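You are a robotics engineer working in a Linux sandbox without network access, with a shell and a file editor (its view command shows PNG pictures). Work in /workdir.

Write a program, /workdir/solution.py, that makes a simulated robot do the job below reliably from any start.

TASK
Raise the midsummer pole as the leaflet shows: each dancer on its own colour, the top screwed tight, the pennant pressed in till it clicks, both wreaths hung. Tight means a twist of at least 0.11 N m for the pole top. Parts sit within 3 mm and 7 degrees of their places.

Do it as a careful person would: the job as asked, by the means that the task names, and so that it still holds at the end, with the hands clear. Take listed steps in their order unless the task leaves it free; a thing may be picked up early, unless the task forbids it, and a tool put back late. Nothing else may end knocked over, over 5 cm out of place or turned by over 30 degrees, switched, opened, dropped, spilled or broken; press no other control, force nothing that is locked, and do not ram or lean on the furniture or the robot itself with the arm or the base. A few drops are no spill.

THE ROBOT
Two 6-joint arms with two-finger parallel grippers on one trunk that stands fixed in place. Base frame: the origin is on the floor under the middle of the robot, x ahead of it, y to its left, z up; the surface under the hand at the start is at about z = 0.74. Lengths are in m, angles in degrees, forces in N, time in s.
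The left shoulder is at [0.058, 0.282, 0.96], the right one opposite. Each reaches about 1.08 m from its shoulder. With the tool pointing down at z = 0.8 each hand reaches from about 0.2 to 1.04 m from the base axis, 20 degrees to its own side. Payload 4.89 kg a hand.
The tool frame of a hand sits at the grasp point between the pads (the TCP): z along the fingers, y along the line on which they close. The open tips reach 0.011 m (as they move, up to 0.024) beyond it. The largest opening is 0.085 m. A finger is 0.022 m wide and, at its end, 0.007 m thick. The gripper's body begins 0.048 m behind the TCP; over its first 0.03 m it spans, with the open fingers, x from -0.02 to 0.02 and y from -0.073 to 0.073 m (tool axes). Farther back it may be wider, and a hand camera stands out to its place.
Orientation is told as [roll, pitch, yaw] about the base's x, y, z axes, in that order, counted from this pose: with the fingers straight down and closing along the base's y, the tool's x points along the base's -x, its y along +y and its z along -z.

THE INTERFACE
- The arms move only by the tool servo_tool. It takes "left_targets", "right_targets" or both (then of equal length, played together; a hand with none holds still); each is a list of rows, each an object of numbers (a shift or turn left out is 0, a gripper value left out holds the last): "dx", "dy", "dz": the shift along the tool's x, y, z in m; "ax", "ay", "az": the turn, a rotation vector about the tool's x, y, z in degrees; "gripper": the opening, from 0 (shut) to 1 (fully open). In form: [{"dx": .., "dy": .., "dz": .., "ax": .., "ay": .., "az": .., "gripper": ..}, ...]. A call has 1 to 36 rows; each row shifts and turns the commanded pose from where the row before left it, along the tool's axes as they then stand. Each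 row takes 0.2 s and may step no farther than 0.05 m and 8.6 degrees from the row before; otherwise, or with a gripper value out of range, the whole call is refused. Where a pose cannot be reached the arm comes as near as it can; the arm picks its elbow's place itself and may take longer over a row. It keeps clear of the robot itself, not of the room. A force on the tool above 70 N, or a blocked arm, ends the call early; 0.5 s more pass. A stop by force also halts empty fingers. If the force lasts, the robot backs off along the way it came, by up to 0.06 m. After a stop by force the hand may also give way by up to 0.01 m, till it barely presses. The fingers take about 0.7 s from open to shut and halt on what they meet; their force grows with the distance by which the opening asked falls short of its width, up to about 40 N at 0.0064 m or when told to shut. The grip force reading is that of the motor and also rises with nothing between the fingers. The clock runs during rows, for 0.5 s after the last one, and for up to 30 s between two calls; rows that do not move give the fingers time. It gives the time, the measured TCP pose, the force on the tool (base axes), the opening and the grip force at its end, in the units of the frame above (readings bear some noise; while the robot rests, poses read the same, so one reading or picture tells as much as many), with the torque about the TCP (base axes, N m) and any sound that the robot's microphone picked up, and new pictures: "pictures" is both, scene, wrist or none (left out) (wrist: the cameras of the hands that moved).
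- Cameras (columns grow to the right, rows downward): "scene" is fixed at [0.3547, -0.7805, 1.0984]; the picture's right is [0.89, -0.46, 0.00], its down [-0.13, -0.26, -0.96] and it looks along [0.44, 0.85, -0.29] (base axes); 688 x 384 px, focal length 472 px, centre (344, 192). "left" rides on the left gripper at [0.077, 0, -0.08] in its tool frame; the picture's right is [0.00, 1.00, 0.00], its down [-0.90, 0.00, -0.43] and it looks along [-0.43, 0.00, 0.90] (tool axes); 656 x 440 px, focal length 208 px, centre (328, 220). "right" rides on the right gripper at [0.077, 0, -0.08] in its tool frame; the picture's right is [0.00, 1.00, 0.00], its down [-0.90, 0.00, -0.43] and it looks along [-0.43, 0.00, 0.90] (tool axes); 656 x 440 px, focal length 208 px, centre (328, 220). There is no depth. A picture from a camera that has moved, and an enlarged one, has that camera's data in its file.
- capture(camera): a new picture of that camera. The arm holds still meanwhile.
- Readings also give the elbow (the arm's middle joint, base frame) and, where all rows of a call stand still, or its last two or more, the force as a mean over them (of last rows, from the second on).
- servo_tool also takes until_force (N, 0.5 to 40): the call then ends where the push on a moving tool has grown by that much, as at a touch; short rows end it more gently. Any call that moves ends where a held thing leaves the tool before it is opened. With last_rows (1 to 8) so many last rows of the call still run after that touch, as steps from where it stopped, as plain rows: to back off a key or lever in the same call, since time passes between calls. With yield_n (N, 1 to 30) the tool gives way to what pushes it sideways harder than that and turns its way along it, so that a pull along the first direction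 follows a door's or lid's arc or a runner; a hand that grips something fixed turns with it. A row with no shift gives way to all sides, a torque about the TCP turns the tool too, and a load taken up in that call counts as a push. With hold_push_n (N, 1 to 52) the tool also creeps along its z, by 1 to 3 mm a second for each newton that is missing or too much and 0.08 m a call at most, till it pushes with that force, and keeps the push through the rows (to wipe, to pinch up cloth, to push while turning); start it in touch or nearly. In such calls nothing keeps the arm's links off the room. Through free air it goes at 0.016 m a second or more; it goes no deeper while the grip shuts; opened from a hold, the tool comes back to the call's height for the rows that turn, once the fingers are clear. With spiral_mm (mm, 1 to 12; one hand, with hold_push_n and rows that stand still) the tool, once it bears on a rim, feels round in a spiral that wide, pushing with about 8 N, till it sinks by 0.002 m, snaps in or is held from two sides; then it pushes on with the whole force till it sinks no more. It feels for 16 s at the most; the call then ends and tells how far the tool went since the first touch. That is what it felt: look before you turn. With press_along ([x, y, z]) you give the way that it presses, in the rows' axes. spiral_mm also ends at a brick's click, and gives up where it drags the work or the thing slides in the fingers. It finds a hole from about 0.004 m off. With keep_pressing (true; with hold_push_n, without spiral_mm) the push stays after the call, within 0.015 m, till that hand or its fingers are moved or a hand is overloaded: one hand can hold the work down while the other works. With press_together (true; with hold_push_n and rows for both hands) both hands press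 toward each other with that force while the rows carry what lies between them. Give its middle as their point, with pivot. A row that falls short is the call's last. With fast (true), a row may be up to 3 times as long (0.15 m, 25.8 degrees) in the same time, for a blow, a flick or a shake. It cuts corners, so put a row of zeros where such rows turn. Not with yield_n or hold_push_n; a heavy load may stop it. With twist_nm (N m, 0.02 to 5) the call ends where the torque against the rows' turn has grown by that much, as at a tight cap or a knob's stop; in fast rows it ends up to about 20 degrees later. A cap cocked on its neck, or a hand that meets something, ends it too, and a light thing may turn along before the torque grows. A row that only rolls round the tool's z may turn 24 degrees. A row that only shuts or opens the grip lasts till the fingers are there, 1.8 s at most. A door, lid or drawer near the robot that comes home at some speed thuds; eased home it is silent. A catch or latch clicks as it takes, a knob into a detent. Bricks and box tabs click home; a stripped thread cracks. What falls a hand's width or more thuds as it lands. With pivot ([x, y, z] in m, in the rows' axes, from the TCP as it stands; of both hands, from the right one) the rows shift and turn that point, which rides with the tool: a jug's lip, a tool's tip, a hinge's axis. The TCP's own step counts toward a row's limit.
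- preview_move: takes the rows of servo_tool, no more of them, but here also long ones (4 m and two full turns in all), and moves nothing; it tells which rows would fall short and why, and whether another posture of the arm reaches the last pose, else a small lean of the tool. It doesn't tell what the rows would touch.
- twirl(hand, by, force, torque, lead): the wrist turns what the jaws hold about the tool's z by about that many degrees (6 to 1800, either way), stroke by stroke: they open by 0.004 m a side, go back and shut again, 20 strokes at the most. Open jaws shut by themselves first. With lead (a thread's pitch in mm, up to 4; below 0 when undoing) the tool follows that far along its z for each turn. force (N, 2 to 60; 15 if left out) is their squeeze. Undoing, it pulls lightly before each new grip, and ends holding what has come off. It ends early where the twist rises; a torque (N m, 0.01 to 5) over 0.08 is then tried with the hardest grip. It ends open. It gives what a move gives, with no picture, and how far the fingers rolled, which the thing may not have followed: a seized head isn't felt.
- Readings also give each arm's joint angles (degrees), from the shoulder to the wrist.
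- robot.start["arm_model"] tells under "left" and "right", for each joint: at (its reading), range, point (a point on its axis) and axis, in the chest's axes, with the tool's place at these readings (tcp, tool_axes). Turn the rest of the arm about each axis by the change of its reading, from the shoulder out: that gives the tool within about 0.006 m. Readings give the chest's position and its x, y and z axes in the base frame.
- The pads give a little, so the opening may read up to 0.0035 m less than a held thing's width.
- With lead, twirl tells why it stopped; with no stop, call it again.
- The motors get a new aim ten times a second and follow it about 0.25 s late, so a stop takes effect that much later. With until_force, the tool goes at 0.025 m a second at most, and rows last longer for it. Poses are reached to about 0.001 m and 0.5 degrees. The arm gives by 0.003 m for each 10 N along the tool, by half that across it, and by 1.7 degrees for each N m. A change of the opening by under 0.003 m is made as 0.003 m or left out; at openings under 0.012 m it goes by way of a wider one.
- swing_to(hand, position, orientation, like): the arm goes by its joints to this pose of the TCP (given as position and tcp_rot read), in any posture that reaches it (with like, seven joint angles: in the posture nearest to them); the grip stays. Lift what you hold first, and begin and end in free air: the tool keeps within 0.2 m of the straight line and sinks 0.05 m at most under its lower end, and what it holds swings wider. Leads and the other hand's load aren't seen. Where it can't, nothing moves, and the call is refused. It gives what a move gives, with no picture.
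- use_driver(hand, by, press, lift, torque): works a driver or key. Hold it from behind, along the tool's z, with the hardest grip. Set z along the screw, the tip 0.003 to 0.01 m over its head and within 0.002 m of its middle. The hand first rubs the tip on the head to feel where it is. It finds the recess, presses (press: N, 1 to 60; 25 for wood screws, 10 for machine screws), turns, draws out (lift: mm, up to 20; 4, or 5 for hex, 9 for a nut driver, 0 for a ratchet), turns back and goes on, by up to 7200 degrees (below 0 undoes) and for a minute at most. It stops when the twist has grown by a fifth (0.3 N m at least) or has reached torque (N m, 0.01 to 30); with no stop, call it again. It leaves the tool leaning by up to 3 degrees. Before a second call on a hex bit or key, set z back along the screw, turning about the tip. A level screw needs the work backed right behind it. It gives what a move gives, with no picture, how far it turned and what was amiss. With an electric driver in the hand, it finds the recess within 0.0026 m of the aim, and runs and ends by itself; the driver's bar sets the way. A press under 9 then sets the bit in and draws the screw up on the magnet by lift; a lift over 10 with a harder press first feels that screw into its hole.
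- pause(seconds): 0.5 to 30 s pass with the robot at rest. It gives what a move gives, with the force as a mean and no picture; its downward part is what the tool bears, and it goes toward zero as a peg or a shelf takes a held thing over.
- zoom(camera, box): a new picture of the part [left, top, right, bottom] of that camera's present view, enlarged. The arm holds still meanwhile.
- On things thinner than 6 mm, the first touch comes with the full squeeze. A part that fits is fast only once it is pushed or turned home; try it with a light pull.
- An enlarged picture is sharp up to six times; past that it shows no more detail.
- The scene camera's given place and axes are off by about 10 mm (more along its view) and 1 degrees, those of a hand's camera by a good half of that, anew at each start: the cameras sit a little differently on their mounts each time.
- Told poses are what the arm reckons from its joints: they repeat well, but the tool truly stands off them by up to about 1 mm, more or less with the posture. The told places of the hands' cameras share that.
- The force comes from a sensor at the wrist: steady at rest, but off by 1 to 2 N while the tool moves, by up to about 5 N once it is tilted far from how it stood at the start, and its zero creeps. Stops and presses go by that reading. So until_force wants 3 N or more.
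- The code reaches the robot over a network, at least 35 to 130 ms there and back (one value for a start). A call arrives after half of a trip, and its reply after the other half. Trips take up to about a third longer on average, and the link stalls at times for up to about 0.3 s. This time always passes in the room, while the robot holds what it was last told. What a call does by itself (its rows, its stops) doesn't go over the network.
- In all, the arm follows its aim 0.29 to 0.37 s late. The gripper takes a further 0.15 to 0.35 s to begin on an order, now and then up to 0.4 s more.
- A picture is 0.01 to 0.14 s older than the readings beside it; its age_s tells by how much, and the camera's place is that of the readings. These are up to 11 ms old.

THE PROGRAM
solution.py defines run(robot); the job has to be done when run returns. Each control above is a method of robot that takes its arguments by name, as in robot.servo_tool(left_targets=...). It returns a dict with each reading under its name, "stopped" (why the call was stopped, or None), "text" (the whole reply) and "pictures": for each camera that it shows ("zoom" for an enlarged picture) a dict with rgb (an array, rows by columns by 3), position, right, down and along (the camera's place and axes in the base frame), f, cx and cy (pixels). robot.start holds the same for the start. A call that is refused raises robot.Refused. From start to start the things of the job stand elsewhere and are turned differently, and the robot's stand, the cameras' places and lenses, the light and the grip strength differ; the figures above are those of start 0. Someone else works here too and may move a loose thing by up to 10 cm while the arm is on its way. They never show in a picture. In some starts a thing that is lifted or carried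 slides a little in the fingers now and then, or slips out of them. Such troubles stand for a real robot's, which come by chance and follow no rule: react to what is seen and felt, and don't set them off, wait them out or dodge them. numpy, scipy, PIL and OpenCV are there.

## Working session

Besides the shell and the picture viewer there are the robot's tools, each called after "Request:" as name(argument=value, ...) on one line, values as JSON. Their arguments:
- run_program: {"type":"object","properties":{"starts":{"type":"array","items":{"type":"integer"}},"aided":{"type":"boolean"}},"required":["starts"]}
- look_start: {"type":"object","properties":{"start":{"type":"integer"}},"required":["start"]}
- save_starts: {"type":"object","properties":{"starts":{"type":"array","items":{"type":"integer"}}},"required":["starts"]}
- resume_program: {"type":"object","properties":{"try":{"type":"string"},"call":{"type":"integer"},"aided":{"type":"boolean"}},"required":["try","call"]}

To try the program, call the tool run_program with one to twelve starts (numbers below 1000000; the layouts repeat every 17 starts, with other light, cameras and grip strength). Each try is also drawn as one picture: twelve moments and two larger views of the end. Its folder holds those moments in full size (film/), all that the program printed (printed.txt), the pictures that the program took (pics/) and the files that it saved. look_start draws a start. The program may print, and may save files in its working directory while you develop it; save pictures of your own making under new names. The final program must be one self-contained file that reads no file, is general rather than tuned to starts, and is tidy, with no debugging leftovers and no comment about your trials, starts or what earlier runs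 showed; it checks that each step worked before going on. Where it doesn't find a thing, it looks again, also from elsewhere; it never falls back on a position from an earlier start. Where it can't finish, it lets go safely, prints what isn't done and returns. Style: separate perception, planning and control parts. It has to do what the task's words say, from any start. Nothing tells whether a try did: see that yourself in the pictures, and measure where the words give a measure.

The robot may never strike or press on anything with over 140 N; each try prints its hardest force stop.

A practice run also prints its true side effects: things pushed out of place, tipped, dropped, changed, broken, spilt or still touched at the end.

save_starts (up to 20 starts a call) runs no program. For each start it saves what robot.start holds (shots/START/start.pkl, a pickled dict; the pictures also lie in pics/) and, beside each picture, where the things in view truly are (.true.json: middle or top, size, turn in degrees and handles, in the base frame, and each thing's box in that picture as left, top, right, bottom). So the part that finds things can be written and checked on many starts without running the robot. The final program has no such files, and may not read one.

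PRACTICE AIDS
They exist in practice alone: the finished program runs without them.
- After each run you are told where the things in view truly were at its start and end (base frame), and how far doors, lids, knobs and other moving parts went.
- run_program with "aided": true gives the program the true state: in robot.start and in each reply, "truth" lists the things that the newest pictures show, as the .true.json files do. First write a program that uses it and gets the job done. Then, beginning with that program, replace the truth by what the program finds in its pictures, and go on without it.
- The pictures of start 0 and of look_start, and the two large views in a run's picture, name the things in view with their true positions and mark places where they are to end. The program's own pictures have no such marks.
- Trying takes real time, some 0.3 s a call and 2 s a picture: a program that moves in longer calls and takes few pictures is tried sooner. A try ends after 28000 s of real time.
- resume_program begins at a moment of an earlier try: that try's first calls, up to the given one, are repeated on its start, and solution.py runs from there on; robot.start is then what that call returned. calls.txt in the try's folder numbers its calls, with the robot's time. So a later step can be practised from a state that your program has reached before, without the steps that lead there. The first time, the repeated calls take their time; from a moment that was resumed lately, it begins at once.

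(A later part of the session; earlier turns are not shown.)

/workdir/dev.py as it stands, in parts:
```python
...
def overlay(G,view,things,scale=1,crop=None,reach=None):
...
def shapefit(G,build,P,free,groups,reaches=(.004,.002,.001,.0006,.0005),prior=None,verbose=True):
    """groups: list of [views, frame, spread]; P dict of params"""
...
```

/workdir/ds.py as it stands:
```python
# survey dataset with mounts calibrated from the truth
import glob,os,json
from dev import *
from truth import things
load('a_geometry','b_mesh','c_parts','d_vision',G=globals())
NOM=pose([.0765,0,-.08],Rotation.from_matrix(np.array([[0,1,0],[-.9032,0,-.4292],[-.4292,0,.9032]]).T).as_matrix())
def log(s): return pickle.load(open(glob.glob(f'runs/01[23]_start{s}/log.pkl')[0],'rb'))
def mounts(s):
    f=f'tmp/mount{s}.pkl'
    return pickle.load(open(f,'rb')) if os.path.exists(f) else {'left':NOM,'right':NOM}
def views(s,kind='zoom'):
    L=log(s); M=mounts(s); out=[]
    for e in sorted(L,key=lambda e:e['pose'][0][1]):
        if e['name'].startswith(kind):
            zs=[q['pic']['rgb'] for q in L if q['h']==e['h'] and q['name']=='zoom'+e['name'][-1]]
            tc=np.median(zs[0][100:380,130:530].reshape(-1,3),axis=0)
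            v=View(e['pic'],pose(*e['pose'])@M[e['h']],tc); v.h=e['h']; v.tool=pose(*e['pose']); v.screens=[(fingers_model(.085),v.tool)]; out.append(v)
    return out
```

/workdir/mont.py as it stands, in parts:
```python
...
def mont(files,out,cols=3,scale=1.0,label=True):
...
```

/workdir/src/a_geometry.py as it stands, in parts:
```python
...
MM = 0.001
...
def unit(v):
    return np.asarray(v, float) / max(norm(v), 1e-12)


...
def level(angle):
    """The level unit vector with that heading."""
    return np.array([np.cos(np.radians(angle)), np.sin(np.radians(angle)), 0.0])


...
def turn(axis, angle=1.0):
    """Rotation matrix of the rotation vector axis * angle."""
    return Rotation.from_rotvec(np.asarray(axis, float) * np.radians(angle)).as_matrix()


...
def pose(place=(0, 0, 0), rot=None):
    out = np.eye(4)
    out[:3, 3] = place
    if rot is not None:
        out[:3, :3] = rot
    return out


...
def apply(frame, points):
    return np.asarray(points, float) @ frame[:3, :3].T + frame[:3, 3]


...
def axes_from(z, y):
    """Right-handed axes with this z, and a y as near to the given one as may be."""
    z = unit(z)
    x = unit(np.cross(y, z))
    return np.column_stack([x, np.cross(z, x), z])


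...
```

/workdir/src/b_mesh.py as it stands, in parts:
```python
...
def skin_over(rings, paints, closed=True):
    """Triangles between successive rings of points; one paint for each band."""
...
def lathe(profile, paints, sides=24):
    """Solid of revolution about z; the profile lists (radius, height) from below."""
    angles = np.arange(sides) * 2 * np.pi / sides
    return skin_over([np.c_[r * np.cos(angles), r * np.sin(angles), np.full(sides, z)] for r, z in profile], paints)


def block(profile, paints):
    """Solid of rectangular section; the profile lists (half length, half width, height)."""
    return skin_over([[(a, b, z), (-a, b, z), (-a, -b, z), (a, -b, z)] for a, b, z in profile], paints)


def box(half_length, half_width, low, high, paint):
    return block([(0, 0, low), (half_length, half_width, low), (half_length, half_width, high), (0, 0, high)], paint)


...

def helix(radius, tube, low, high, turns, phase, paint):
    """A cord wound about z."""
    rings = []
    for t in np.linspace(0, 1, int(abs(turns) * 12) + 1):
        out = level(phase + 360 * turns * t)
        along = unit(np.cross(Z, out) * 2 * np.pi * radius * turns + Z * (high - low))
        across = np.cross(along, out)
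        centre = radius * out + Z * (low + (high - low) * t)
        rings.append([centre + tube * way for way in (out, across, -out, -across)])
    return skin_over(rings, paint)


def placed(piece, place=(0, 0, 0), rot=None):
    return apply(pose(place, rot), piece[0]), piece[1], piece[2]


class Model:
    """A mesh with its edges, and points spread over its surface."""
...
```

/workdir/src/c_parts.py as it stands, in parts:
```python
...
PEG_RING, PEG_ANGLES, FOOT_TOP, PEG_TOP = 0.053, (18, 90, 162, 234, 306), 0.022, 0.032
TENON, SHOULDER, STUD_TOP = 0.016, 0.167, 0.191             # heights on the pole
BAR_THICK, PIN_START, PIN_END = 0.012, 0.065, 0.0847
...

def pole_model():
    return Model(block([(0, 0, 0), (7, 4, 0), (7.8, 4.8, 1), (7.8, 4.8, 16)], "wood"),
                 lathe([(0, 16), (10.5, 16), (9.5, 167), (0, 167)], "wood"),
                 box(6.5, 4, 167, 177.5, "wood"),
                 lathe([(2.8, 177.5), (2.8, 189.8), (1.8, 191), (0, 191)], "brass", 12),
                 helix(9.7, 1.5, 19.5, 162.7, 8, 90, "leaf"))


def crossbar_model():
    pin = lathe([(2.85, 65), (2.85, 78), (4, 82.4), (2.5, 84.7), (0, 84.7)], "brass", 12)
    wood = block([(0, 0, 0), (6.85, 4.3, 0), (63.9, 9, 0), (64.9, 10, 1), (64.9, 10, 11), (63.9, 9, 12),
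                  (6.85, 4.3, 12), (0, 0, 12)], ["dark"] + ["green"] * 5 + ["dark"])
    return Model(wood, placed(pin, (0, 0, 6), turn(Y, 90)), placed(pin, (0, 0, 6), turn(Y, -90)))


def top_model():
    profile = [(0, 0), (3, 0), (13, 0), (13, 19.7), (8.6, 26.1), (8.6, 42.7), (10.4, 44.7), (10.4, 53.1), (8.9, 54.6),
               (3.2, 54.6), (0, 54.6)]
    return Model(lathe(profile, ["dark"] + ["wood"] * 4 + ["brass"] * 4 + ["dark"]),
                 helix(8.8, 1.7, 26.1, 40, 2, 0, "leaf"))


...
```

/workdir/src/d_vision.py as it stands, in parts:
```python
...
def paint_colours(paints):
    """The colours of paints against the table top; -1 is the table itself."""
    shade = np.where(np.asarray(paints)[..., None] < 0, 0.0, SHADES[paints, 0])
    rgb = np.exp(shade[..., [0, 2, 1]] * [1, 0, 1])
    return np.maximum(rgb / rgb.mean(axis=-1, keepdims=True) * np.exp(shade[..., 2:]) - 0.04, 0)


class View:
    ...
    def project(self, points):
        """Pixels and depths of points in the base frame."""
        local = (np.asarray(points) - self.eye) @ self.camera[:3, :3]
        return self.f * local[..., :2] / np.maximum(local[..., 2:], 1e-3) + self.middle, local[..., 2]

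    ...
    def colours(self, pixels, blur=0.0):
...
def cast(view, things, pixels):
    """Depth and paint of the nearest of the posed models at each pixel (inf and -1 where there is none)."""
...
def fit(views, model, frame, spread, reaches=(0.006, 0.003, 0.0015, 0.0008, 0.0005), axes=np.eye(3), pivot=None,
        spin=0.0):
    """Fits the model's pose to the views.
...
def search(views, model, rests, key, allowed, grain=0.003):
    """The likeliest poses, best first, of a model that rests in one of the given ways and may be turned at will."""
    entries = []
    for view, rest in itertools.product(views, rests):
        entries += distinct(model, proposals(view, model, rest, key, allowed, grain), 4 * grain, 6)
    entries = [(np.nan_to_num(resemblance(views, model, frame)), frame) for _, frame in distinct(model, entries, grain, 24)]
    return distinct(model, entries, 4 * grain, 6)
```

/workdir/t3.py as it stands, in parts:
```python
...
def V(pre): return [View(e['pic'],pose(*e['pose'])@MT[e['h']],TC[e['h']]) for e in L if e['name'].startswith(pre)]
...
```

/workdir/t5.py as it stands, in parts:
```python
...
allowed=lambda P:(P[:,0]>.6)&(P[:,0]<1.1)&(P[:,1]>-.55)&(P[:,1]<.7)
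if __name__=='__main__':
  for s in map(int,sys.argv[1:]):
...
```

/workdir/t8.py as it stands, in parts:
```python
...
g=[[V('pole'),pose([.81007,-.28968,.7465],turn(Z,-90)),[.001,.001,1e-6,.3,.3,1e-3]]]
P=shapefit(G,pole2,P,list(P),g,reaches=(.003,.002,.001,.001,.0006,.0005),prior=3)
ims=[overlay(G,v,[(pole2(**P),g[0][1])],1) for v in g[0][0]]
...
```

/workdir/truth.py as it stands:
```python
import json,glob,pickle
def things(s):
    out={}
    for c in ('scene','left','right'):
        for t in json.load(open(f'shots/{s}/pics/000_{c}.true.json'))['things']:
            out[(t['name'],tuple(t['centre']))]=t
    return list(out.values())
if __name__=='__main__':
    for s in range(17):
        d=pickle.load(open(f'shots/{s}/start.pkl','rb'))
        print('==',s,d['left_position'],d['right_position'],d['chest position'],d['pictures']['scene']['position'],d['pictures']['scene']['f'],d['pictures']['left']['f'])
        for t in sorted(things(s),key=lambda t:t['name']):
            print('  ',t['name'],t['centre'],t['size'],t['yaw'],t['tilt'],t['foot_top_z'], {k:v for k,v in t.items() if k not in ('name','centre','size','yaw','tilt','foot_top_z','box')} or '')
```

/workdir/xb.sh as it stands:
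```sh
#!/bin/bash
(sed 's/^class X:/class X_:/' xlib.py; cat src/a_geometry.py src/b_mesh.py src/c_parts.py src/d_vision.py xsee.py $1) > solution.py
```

View /workdir/tmp/m.png

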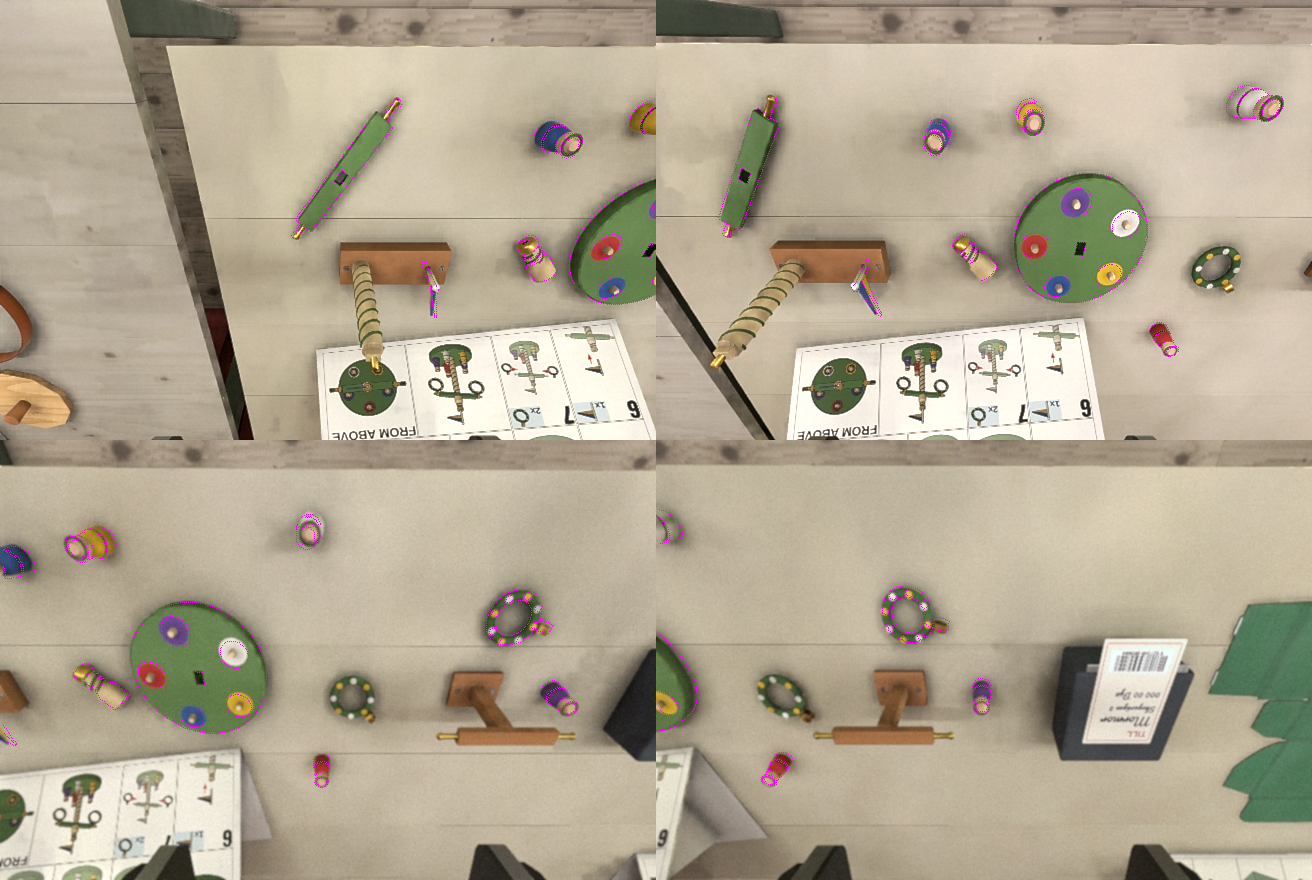

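```bash
cd /workdir && sed -i 's/int(abs(turns) \* 12) + 1/round(abs(turns)) * 12 + 1/' src/b_mesh.py && sed -i 's/^P=shapefit(G,pole2/P["ph"]=270;P=shapefit(G,pole2/' t8.py && python3 t8.py
```

```text
z0=17.52(±0.28) r0=10.50(±0.14) r1=9.55(±0.10) z1=167.63(±0.30) a=6.40(±0.21) b=3.71(±0.38) z2=177.65(±0.18) rs=2.71(±0.13) z3=191.56(±0.45) hr=9.60(±0.86) ht=1.59(±0.93) h0=18.93(±1.35) h1=163.23(±1.63) tn=7.79(±0.11) ph=270.10(±3.00) | med abs res mm 0.102
0.9280076254074813 0.7257824143070045 [[-0.06 -0.67 -0.74  0.82]
 [-0.03  0.74 -0.67 -0.06]
 [ 1.   -0.02 -0.07  0.75]
 [ 0.    0.    0.    1.  ]]
r0=12.98(±0.09) z1=19.76(±0.68) r1=8.63(±0.15) z2=26.09(±0.84) z3=42.69(±0.25) r3=10.38(±0.09) c3=2.04(±0.40) c4=1.47(±0.36) z4=54.57(±0.29) hr=8.73(±0.19) ht=1.78(±0.10) h0=26.04(±0.29) h1=40.07(±0.28) tn=2.00(±0.01) ph=-0.48(±2.01) | med abs res mm 0.129
[[-0.07 -0.67 -0.74  0.82]
 [-0.02  0.74 -0.67 -0.06]
 [ 1.   -0.03 -0.07  0.75]
 [ 0.    0.    0.    1.  ]] 754.3977376376253
```

View /workdir/tmp/m.png

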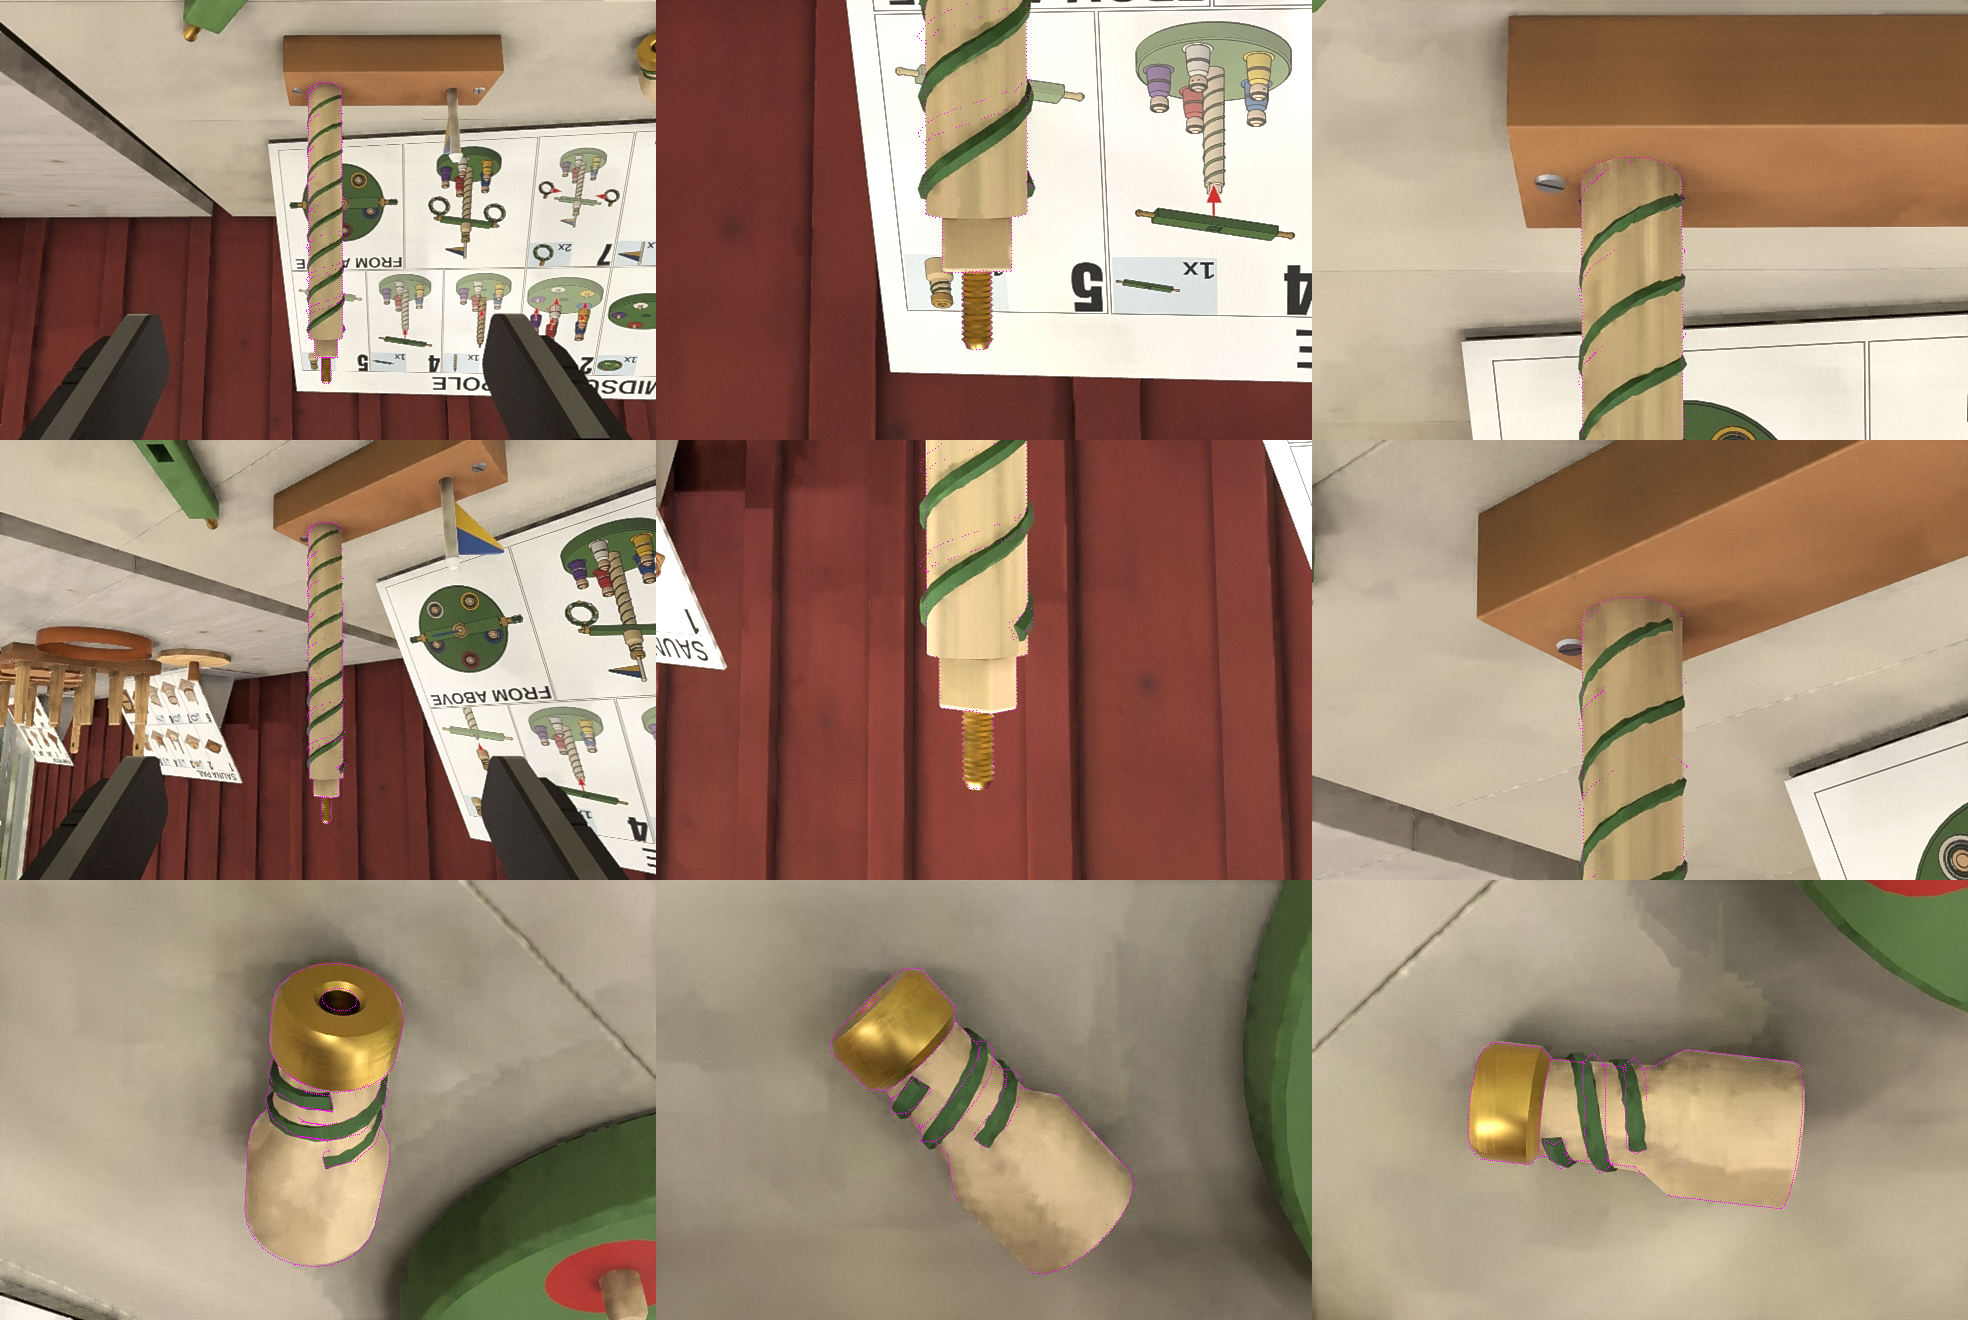

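```bash
cd /workdir && python3 - <<'E'
s=open('src/b_mesh.py').read()
a=s.index('def helix('); b=s.index('def placed(')
s=s[:a]+'''def helix(start, end, tube, turns, paint):
    """A cord wound about z, from one (radius, height) on the x axis to another."""
    rings = []
    for t in np.linspace(0, 1, 12 * turns + 1):
        radius, height = np.array(start) * (1 - t) + np.array(end) * t
        out = level(360 * turns * t)
        along = unit(np.cross(Z, out) * 2 * np.pi * radius * turns + Z * (end[1] - start[1]))
        across = np.cross(along, out)
        rings.append([radius * out + Z * height + tube * way for way in (0.8 * out, across, -0.8 * out, -across)])
    return skin_over(rings, paint)


'''+s[b:]
open('src/b_mesh.py','w').write(s)
E
cat > t8.py <<'E'
from t3 import *
G=globals()
def pole2(h0=20,h1=163,ra=10.9,rb=9.9,ht=1.5):
    return Model(lathe([(0,17.5),(10.5,17.5),(9.5,167.5),(0,167.5)],'wood'),box(6.4,3.9,167.5,177.6,'wood'),lathe([(2.75,177.6),(2.75,190.3),(1.8,191.5),(0,191.5)],'brass',12),helix((ra,h0),(rb,h1),ht,8,'leaf'))
P=dict(h0=20,h1=163,ra=10.9,rb=9.9,ht=1.5)
g=[[V('pole'),pose([.81007,-.28968,.7465],turn(Z,90)),[.001,.001,1e-6,.3,.3,1e-3]]]
P=shapefit(G,pole2,P,list(P),g,reaches=(.004,.003,.002,.001,.001,.0006,.0005),prior=3)
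ims=[overlay(G,v,[(pole2(**P),g[0][1])],1) for v in g[0][0][:3]]
def top2(ra=9.1,rb=9.1,h0=26,h1=40,ht=1.7):
    return Model(lathe([(0, 0), (3, 0), (13, 0), (13, 19.7), (8.6, 26.1), (8.6, 42.7), (10.4, 44.7), (10.4, 53.1), (8.9, 54.6),(3.2, 54.6), (0, 54.6)], ["dark"] + ["wood"] * 4 + ["brass"] * 4 + ["dark"]),helix((ra,h0),(rb,h1),ht,2,'leaf'))
T0=pose([.82384,-.06173,.75439],axes_from([-.74,-.67,-.07],Z)); best=[]
for a in range(0,360,45):
    r=fit(V('top'),top2(),T0@pose(rot=turn(Z,a)),[.002]*3+[2,2,2],spin=60); best.append((r.score*r.support,r))
r=max(best,key=lambda x:x[0])[1]
g2=[[V('top'),r.frame,[.001]*3+[2,2,2]]]; Q=dict(ra=9.1,rb=9.1,h0=26,h1=40,ht=1.7)
Q=shapefit(G,top2,Q,list(Q),g2,reaches=(.002,.001,.001,.0006,.0005),prior=3)
ims+=[overlay(G,v,[(top2(**Q),g2[0][1])],1) for v in g2[0][0][1:4]]
mont(ims,'tmp/m.png',3,1)
E
python3 t8.py
```

```text
h0=21.46(±2.11) h1=164.57(±0.42) ra=8.45(±1.69) rb=9.58(±0.43) ht=1.15(±0.39) | med abs res mm 0.095
ra=9.12(±0.28) rb=9.05(±0.29) h0=26.12(±0.22) h1=40.11(±0.19) ht=1.82(±0.10) | med abs res mm 0.131
```

View /workdir/tmp/m.png

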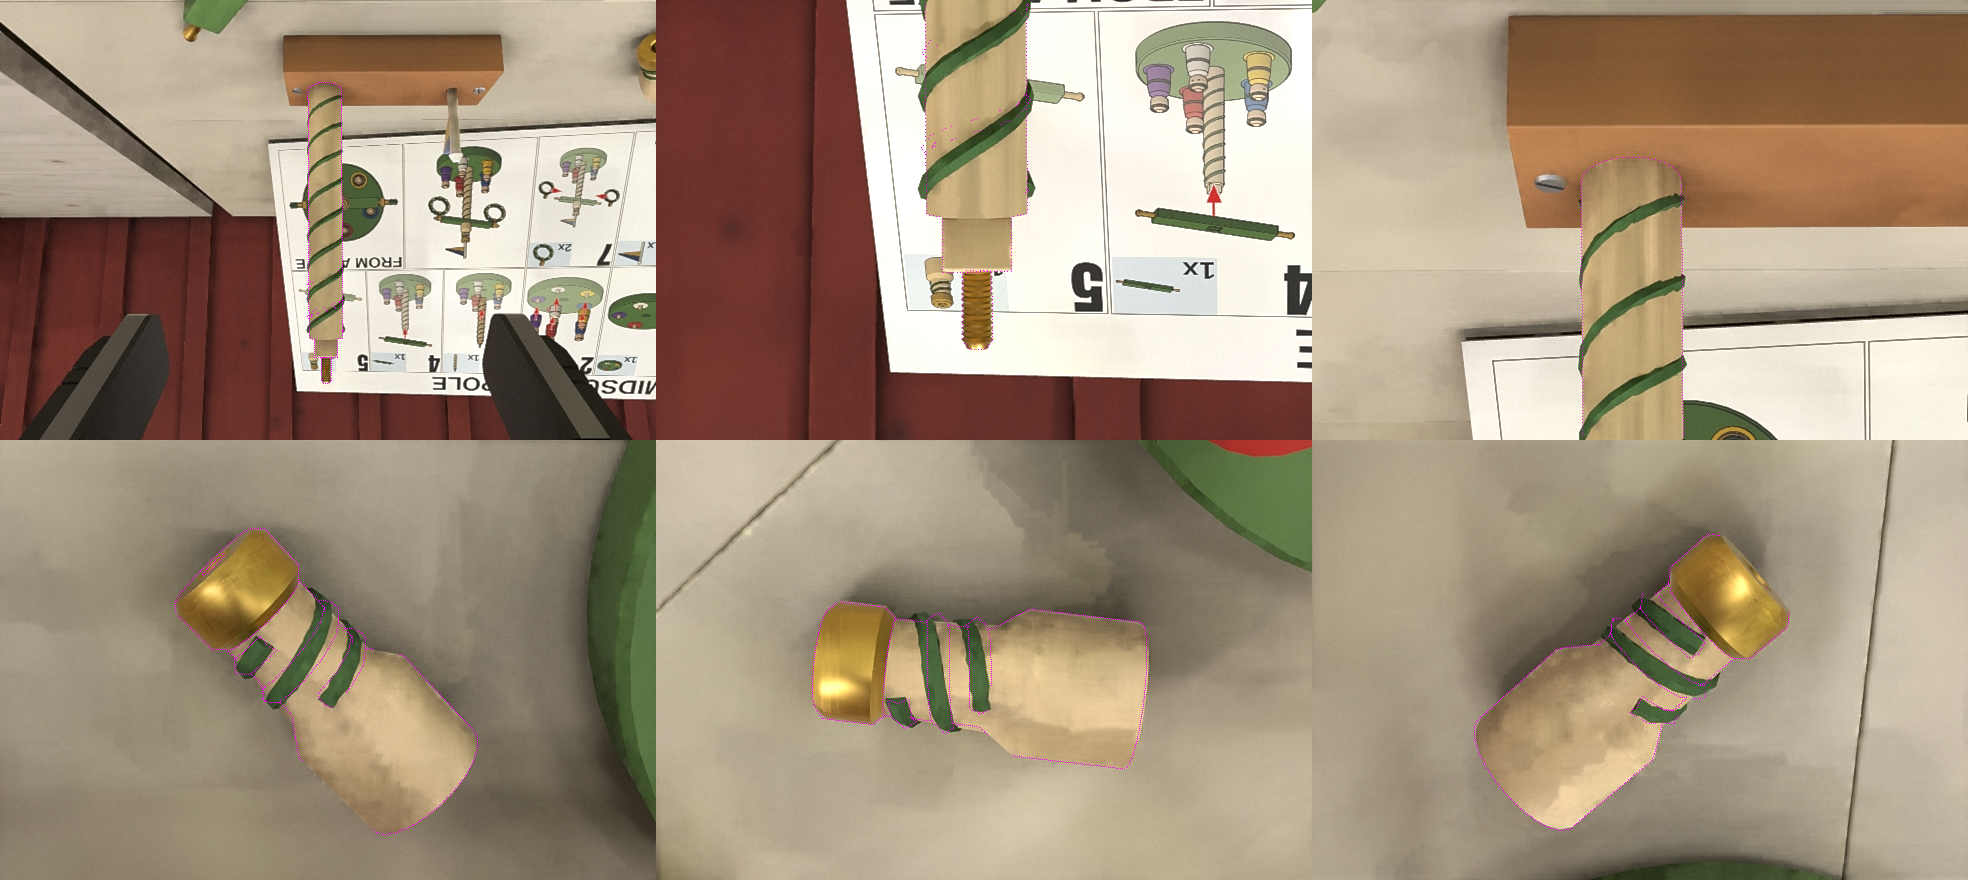

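```bash
cd /workdir && cat > t9.py <<'E'
exec(open('t8.py').read().split("P=shapefit")[0])
def drawn(v,th,k=2):
    g=np.stack(np.meshgrid(np.arange(0,656,k),np.arange(0,440,k)),-1)+.5
    p=np.concatenate([cast(v,th,q)[1] for q in np.array_split(g.reshape(-1,2),10)]).reshape(g.shape[:2])
    return cv2.resize(np.clip(paint_colours(p)*[190,178,155],0,255).astype(np.uint8),(656,440),interpolation=0)
ims=[]
for v in (V('pole')[2],V('pole')[1]):
    a=overlay(G,v,[],1); b=drawn(v,[(pole2(**P),g[0][1])]); ims+=[a[:,200:460],b[:,200:460]]
mont(ims,'tmp/m.png',4,1)
E
python3 t9.py
```

```text
(no output)
```

View /workdir/tmp/m.png

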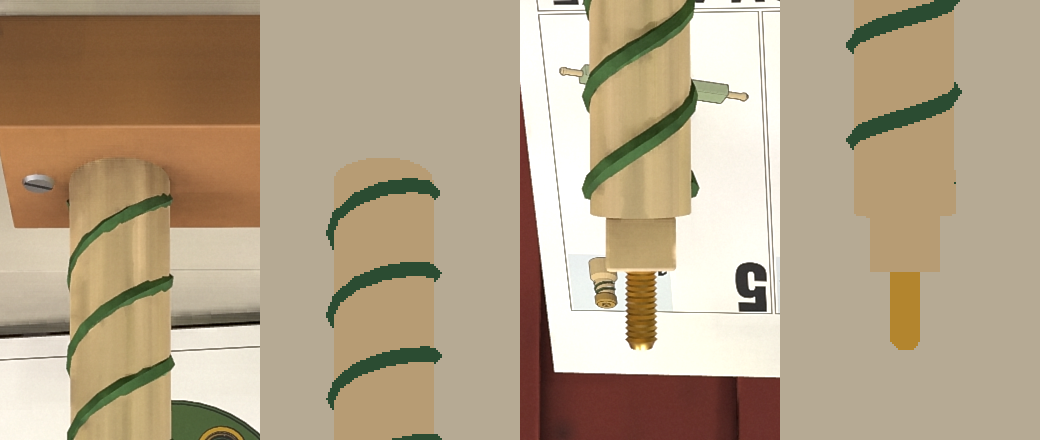

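```bash
cd /workdir && python3 - <<'E'
s=open('src/b_mesh.py').read()
a=s.index('def helix('); b=s.index('def placed(')
s=s[:a]+'''def garland(start, end, tube, turns, phase=0.0):
    """Two cords wound about z, from one (radius, height) to another."""
    rings = []
    for t in np.linspace(0, 1, 12 * round(turns) + 1):
        radius, height = np.array(start) * (1 - t) + np.array(end) * t
        out = level(phase + 360 * turns * t)
        along = unit(np.cross(Z, out) * 2 * np.pi * radius * turns + Z * (end[1] - start[1]))
        across = np.cross(along, out)
        rings.append([radius * out + Z * height + tube * way for way in (0.8 * out, across, -0.8 * out, -across)])
    return [placed(skin_over(rings, "leaf"), rot=turn(Z, side)) for side in (0, 180)]


'''+s[b:]
open('src/b_mesh.py','w').write(s)
s=open('t8.py').read()
s=s.replace("helix((ra,h0),(rb,h1),ht,8,'leaf')","*garland((ra,h0),(rb,h1),ht,tn,ph)").replace("helix((ra,h0),(rb,h1),ht,2,'leaf')","*garland((ra,h0),(rb,h1),ht,tn)")
s=s.replace("rb=9.9,ht=1.5","rb=9.9,ht=1.5,tn=4,ph=10").replace("h0=20,h1=163","h0=21,h1=164").replace("h1=40,ht=1.7","h1=40,ht=1.5,tn=1").replace("range(0,360,45)","range(0,180,30)")
open('t8.py','w').write(s)
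E
python3 t8.py
```

```text
h0=22.33(±0.43) h1=164.24(±0.61) ra=10.26(±0.33) rb=9.85(±0.21) ht=1.65(±0.08) tn=3.99(±0.02) ph=10.28(±2.80) | med abs res mm 0.119
ra=9.30(±0.22) rb=8.94(±0.22) h0=25.71(±0.17) h1=40.71(±0.16) ht=1.75(±0.06) tn=1.00(±0.01) | med abs res mm 0.111
```

View /workdir/tmp/m.png

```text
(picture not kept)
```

```bash
cd /workdir && python3 - <<'E'
s=open('src/c_parts.py').read()
a=s.index('def pole_model'); b=s.index('def crossbar_model')
s=s[:a]+'''def pole_model():
    return Model(block([(0, 0, 0), (7, 4, 0), (7.8, 4.8, 1), (7.8, 4.8, 17.5)], "wood"),
                 lathe([(0, 17.5), (10.5, 17.5), (9.5, 167.5), (0, 167.5)], "wood"),
                 box(6.4, 3.9, 167.5, 177.6, "wood"),
                 lathe([(2.75, 177.6), (2.75, 190.3), (1.8, 191.5), (0, 191.5)], "brass", 12),
                 *garland((10.7, 21.3), (9.85, 163.2), 1.65, 4))


'''+s[b:]
s=s.replace('helix(8.8, 1.7, 26.1, 40, 2, 0, "leaf")','*garland((9.2, 25.7), (9, 40.7), 1.75, 1)')
s=s.replace('TENON, SHOULDER, STUD_TOP = 0.016, 0.167, 0.191             # heights on the pole','TENON, SHOULDER, STUD_TOP = 0.0175, 0.1675, 0.1915          # heights on the pole')
open('src/c_parts.py','w').write(s)
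s=open('src/b_mesh.py').read()
s=s.replace('def garland(start, end, tube, turns, phase=0.0):','def garland(start, end, tube, turns):').replace('level(phase + 360 * turns * t)','level(360 * turns * t)').replace('12 * round(turns) + 1','12 * turns + 1')
open('src/b_mesh.py','w').write(s)
E
cat > t10.py <<'E'
from ds import *
def grid(img,x0,y0,k,step=10):
    img=np.clip(img*np.array([170,160,140]),0,255).astype(np.uint8).copy(); H,W=img.shape[:2]
    for x in np.arange(np.ceil(x0/step)*step,x0+W/k,step):
        c=int((x-x0)*k); img[::3,c]=(0,255,255); cv2.putText(img,'%d'%x,(c+1,10),0,.33,(255,0,255))
    for y in np.arange(np.ceil(y0/step)*step,y0+H/k,step):
        c=int((y-y0)*k); img[c,::3]=(0,255,255); cv2.putText(img,'%d'%y,(1,c-1),0,.33,(255,0,255))
    return img
def planeview(v,T,x0,x1,y0,y1,k,step=10):
    xs,ys=np.meshgrid(np.arange(x0,x1,1/k),np.arange(y0,y1,1/k))
    px,_=v.project(apply(T,np.stack([xs,ys,0*xs],-1)*MM)); return grid(v.colours(px),x0,y0,k,step)
if __name__=='__main__':
    vs=views(3); w=views(0,'wide'); ims=[]
    # T-stand in the plane x=.81 (columns: y, rows: -z)
    T=pose([.81,.36,.74],np.c_[Y,-Z,-X])
    ims+=[planeview(vs[i],T,-110,110,-170,40,2.8,20) for i in (2,3)]
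    ims+=[planeview(vs[3],pose([.81,.36,.75],np.c_[Y,X,-Z]),-110,110,-105,105,2.8,20)]
    ims+=[planeview(vs[0],pose([.81,-.25,.764],np.c_[Y,X,-Z]),-110,110,-105,105,2.8,20)]
    ims+=[planeview(vs[3],pose([.811,.62,.815],np.c_[Y,X,-Z]),-110,110,-105,105,2.8,20)]
    f=level(8); lo=np.array([1.02,-.125,.74])-.0965*f; up=unit(.134*f+.265*Z)
    ims+=[planeview(w[1],pose(lo,np.c_[level(-82),-up,np.cross(level(-82),-up)]),-235,235,-340,30,1.3,40)]
    mont(ims,'tmp/m.png',3,1)
E
python3 t10.py
```

```text
(no output)
```

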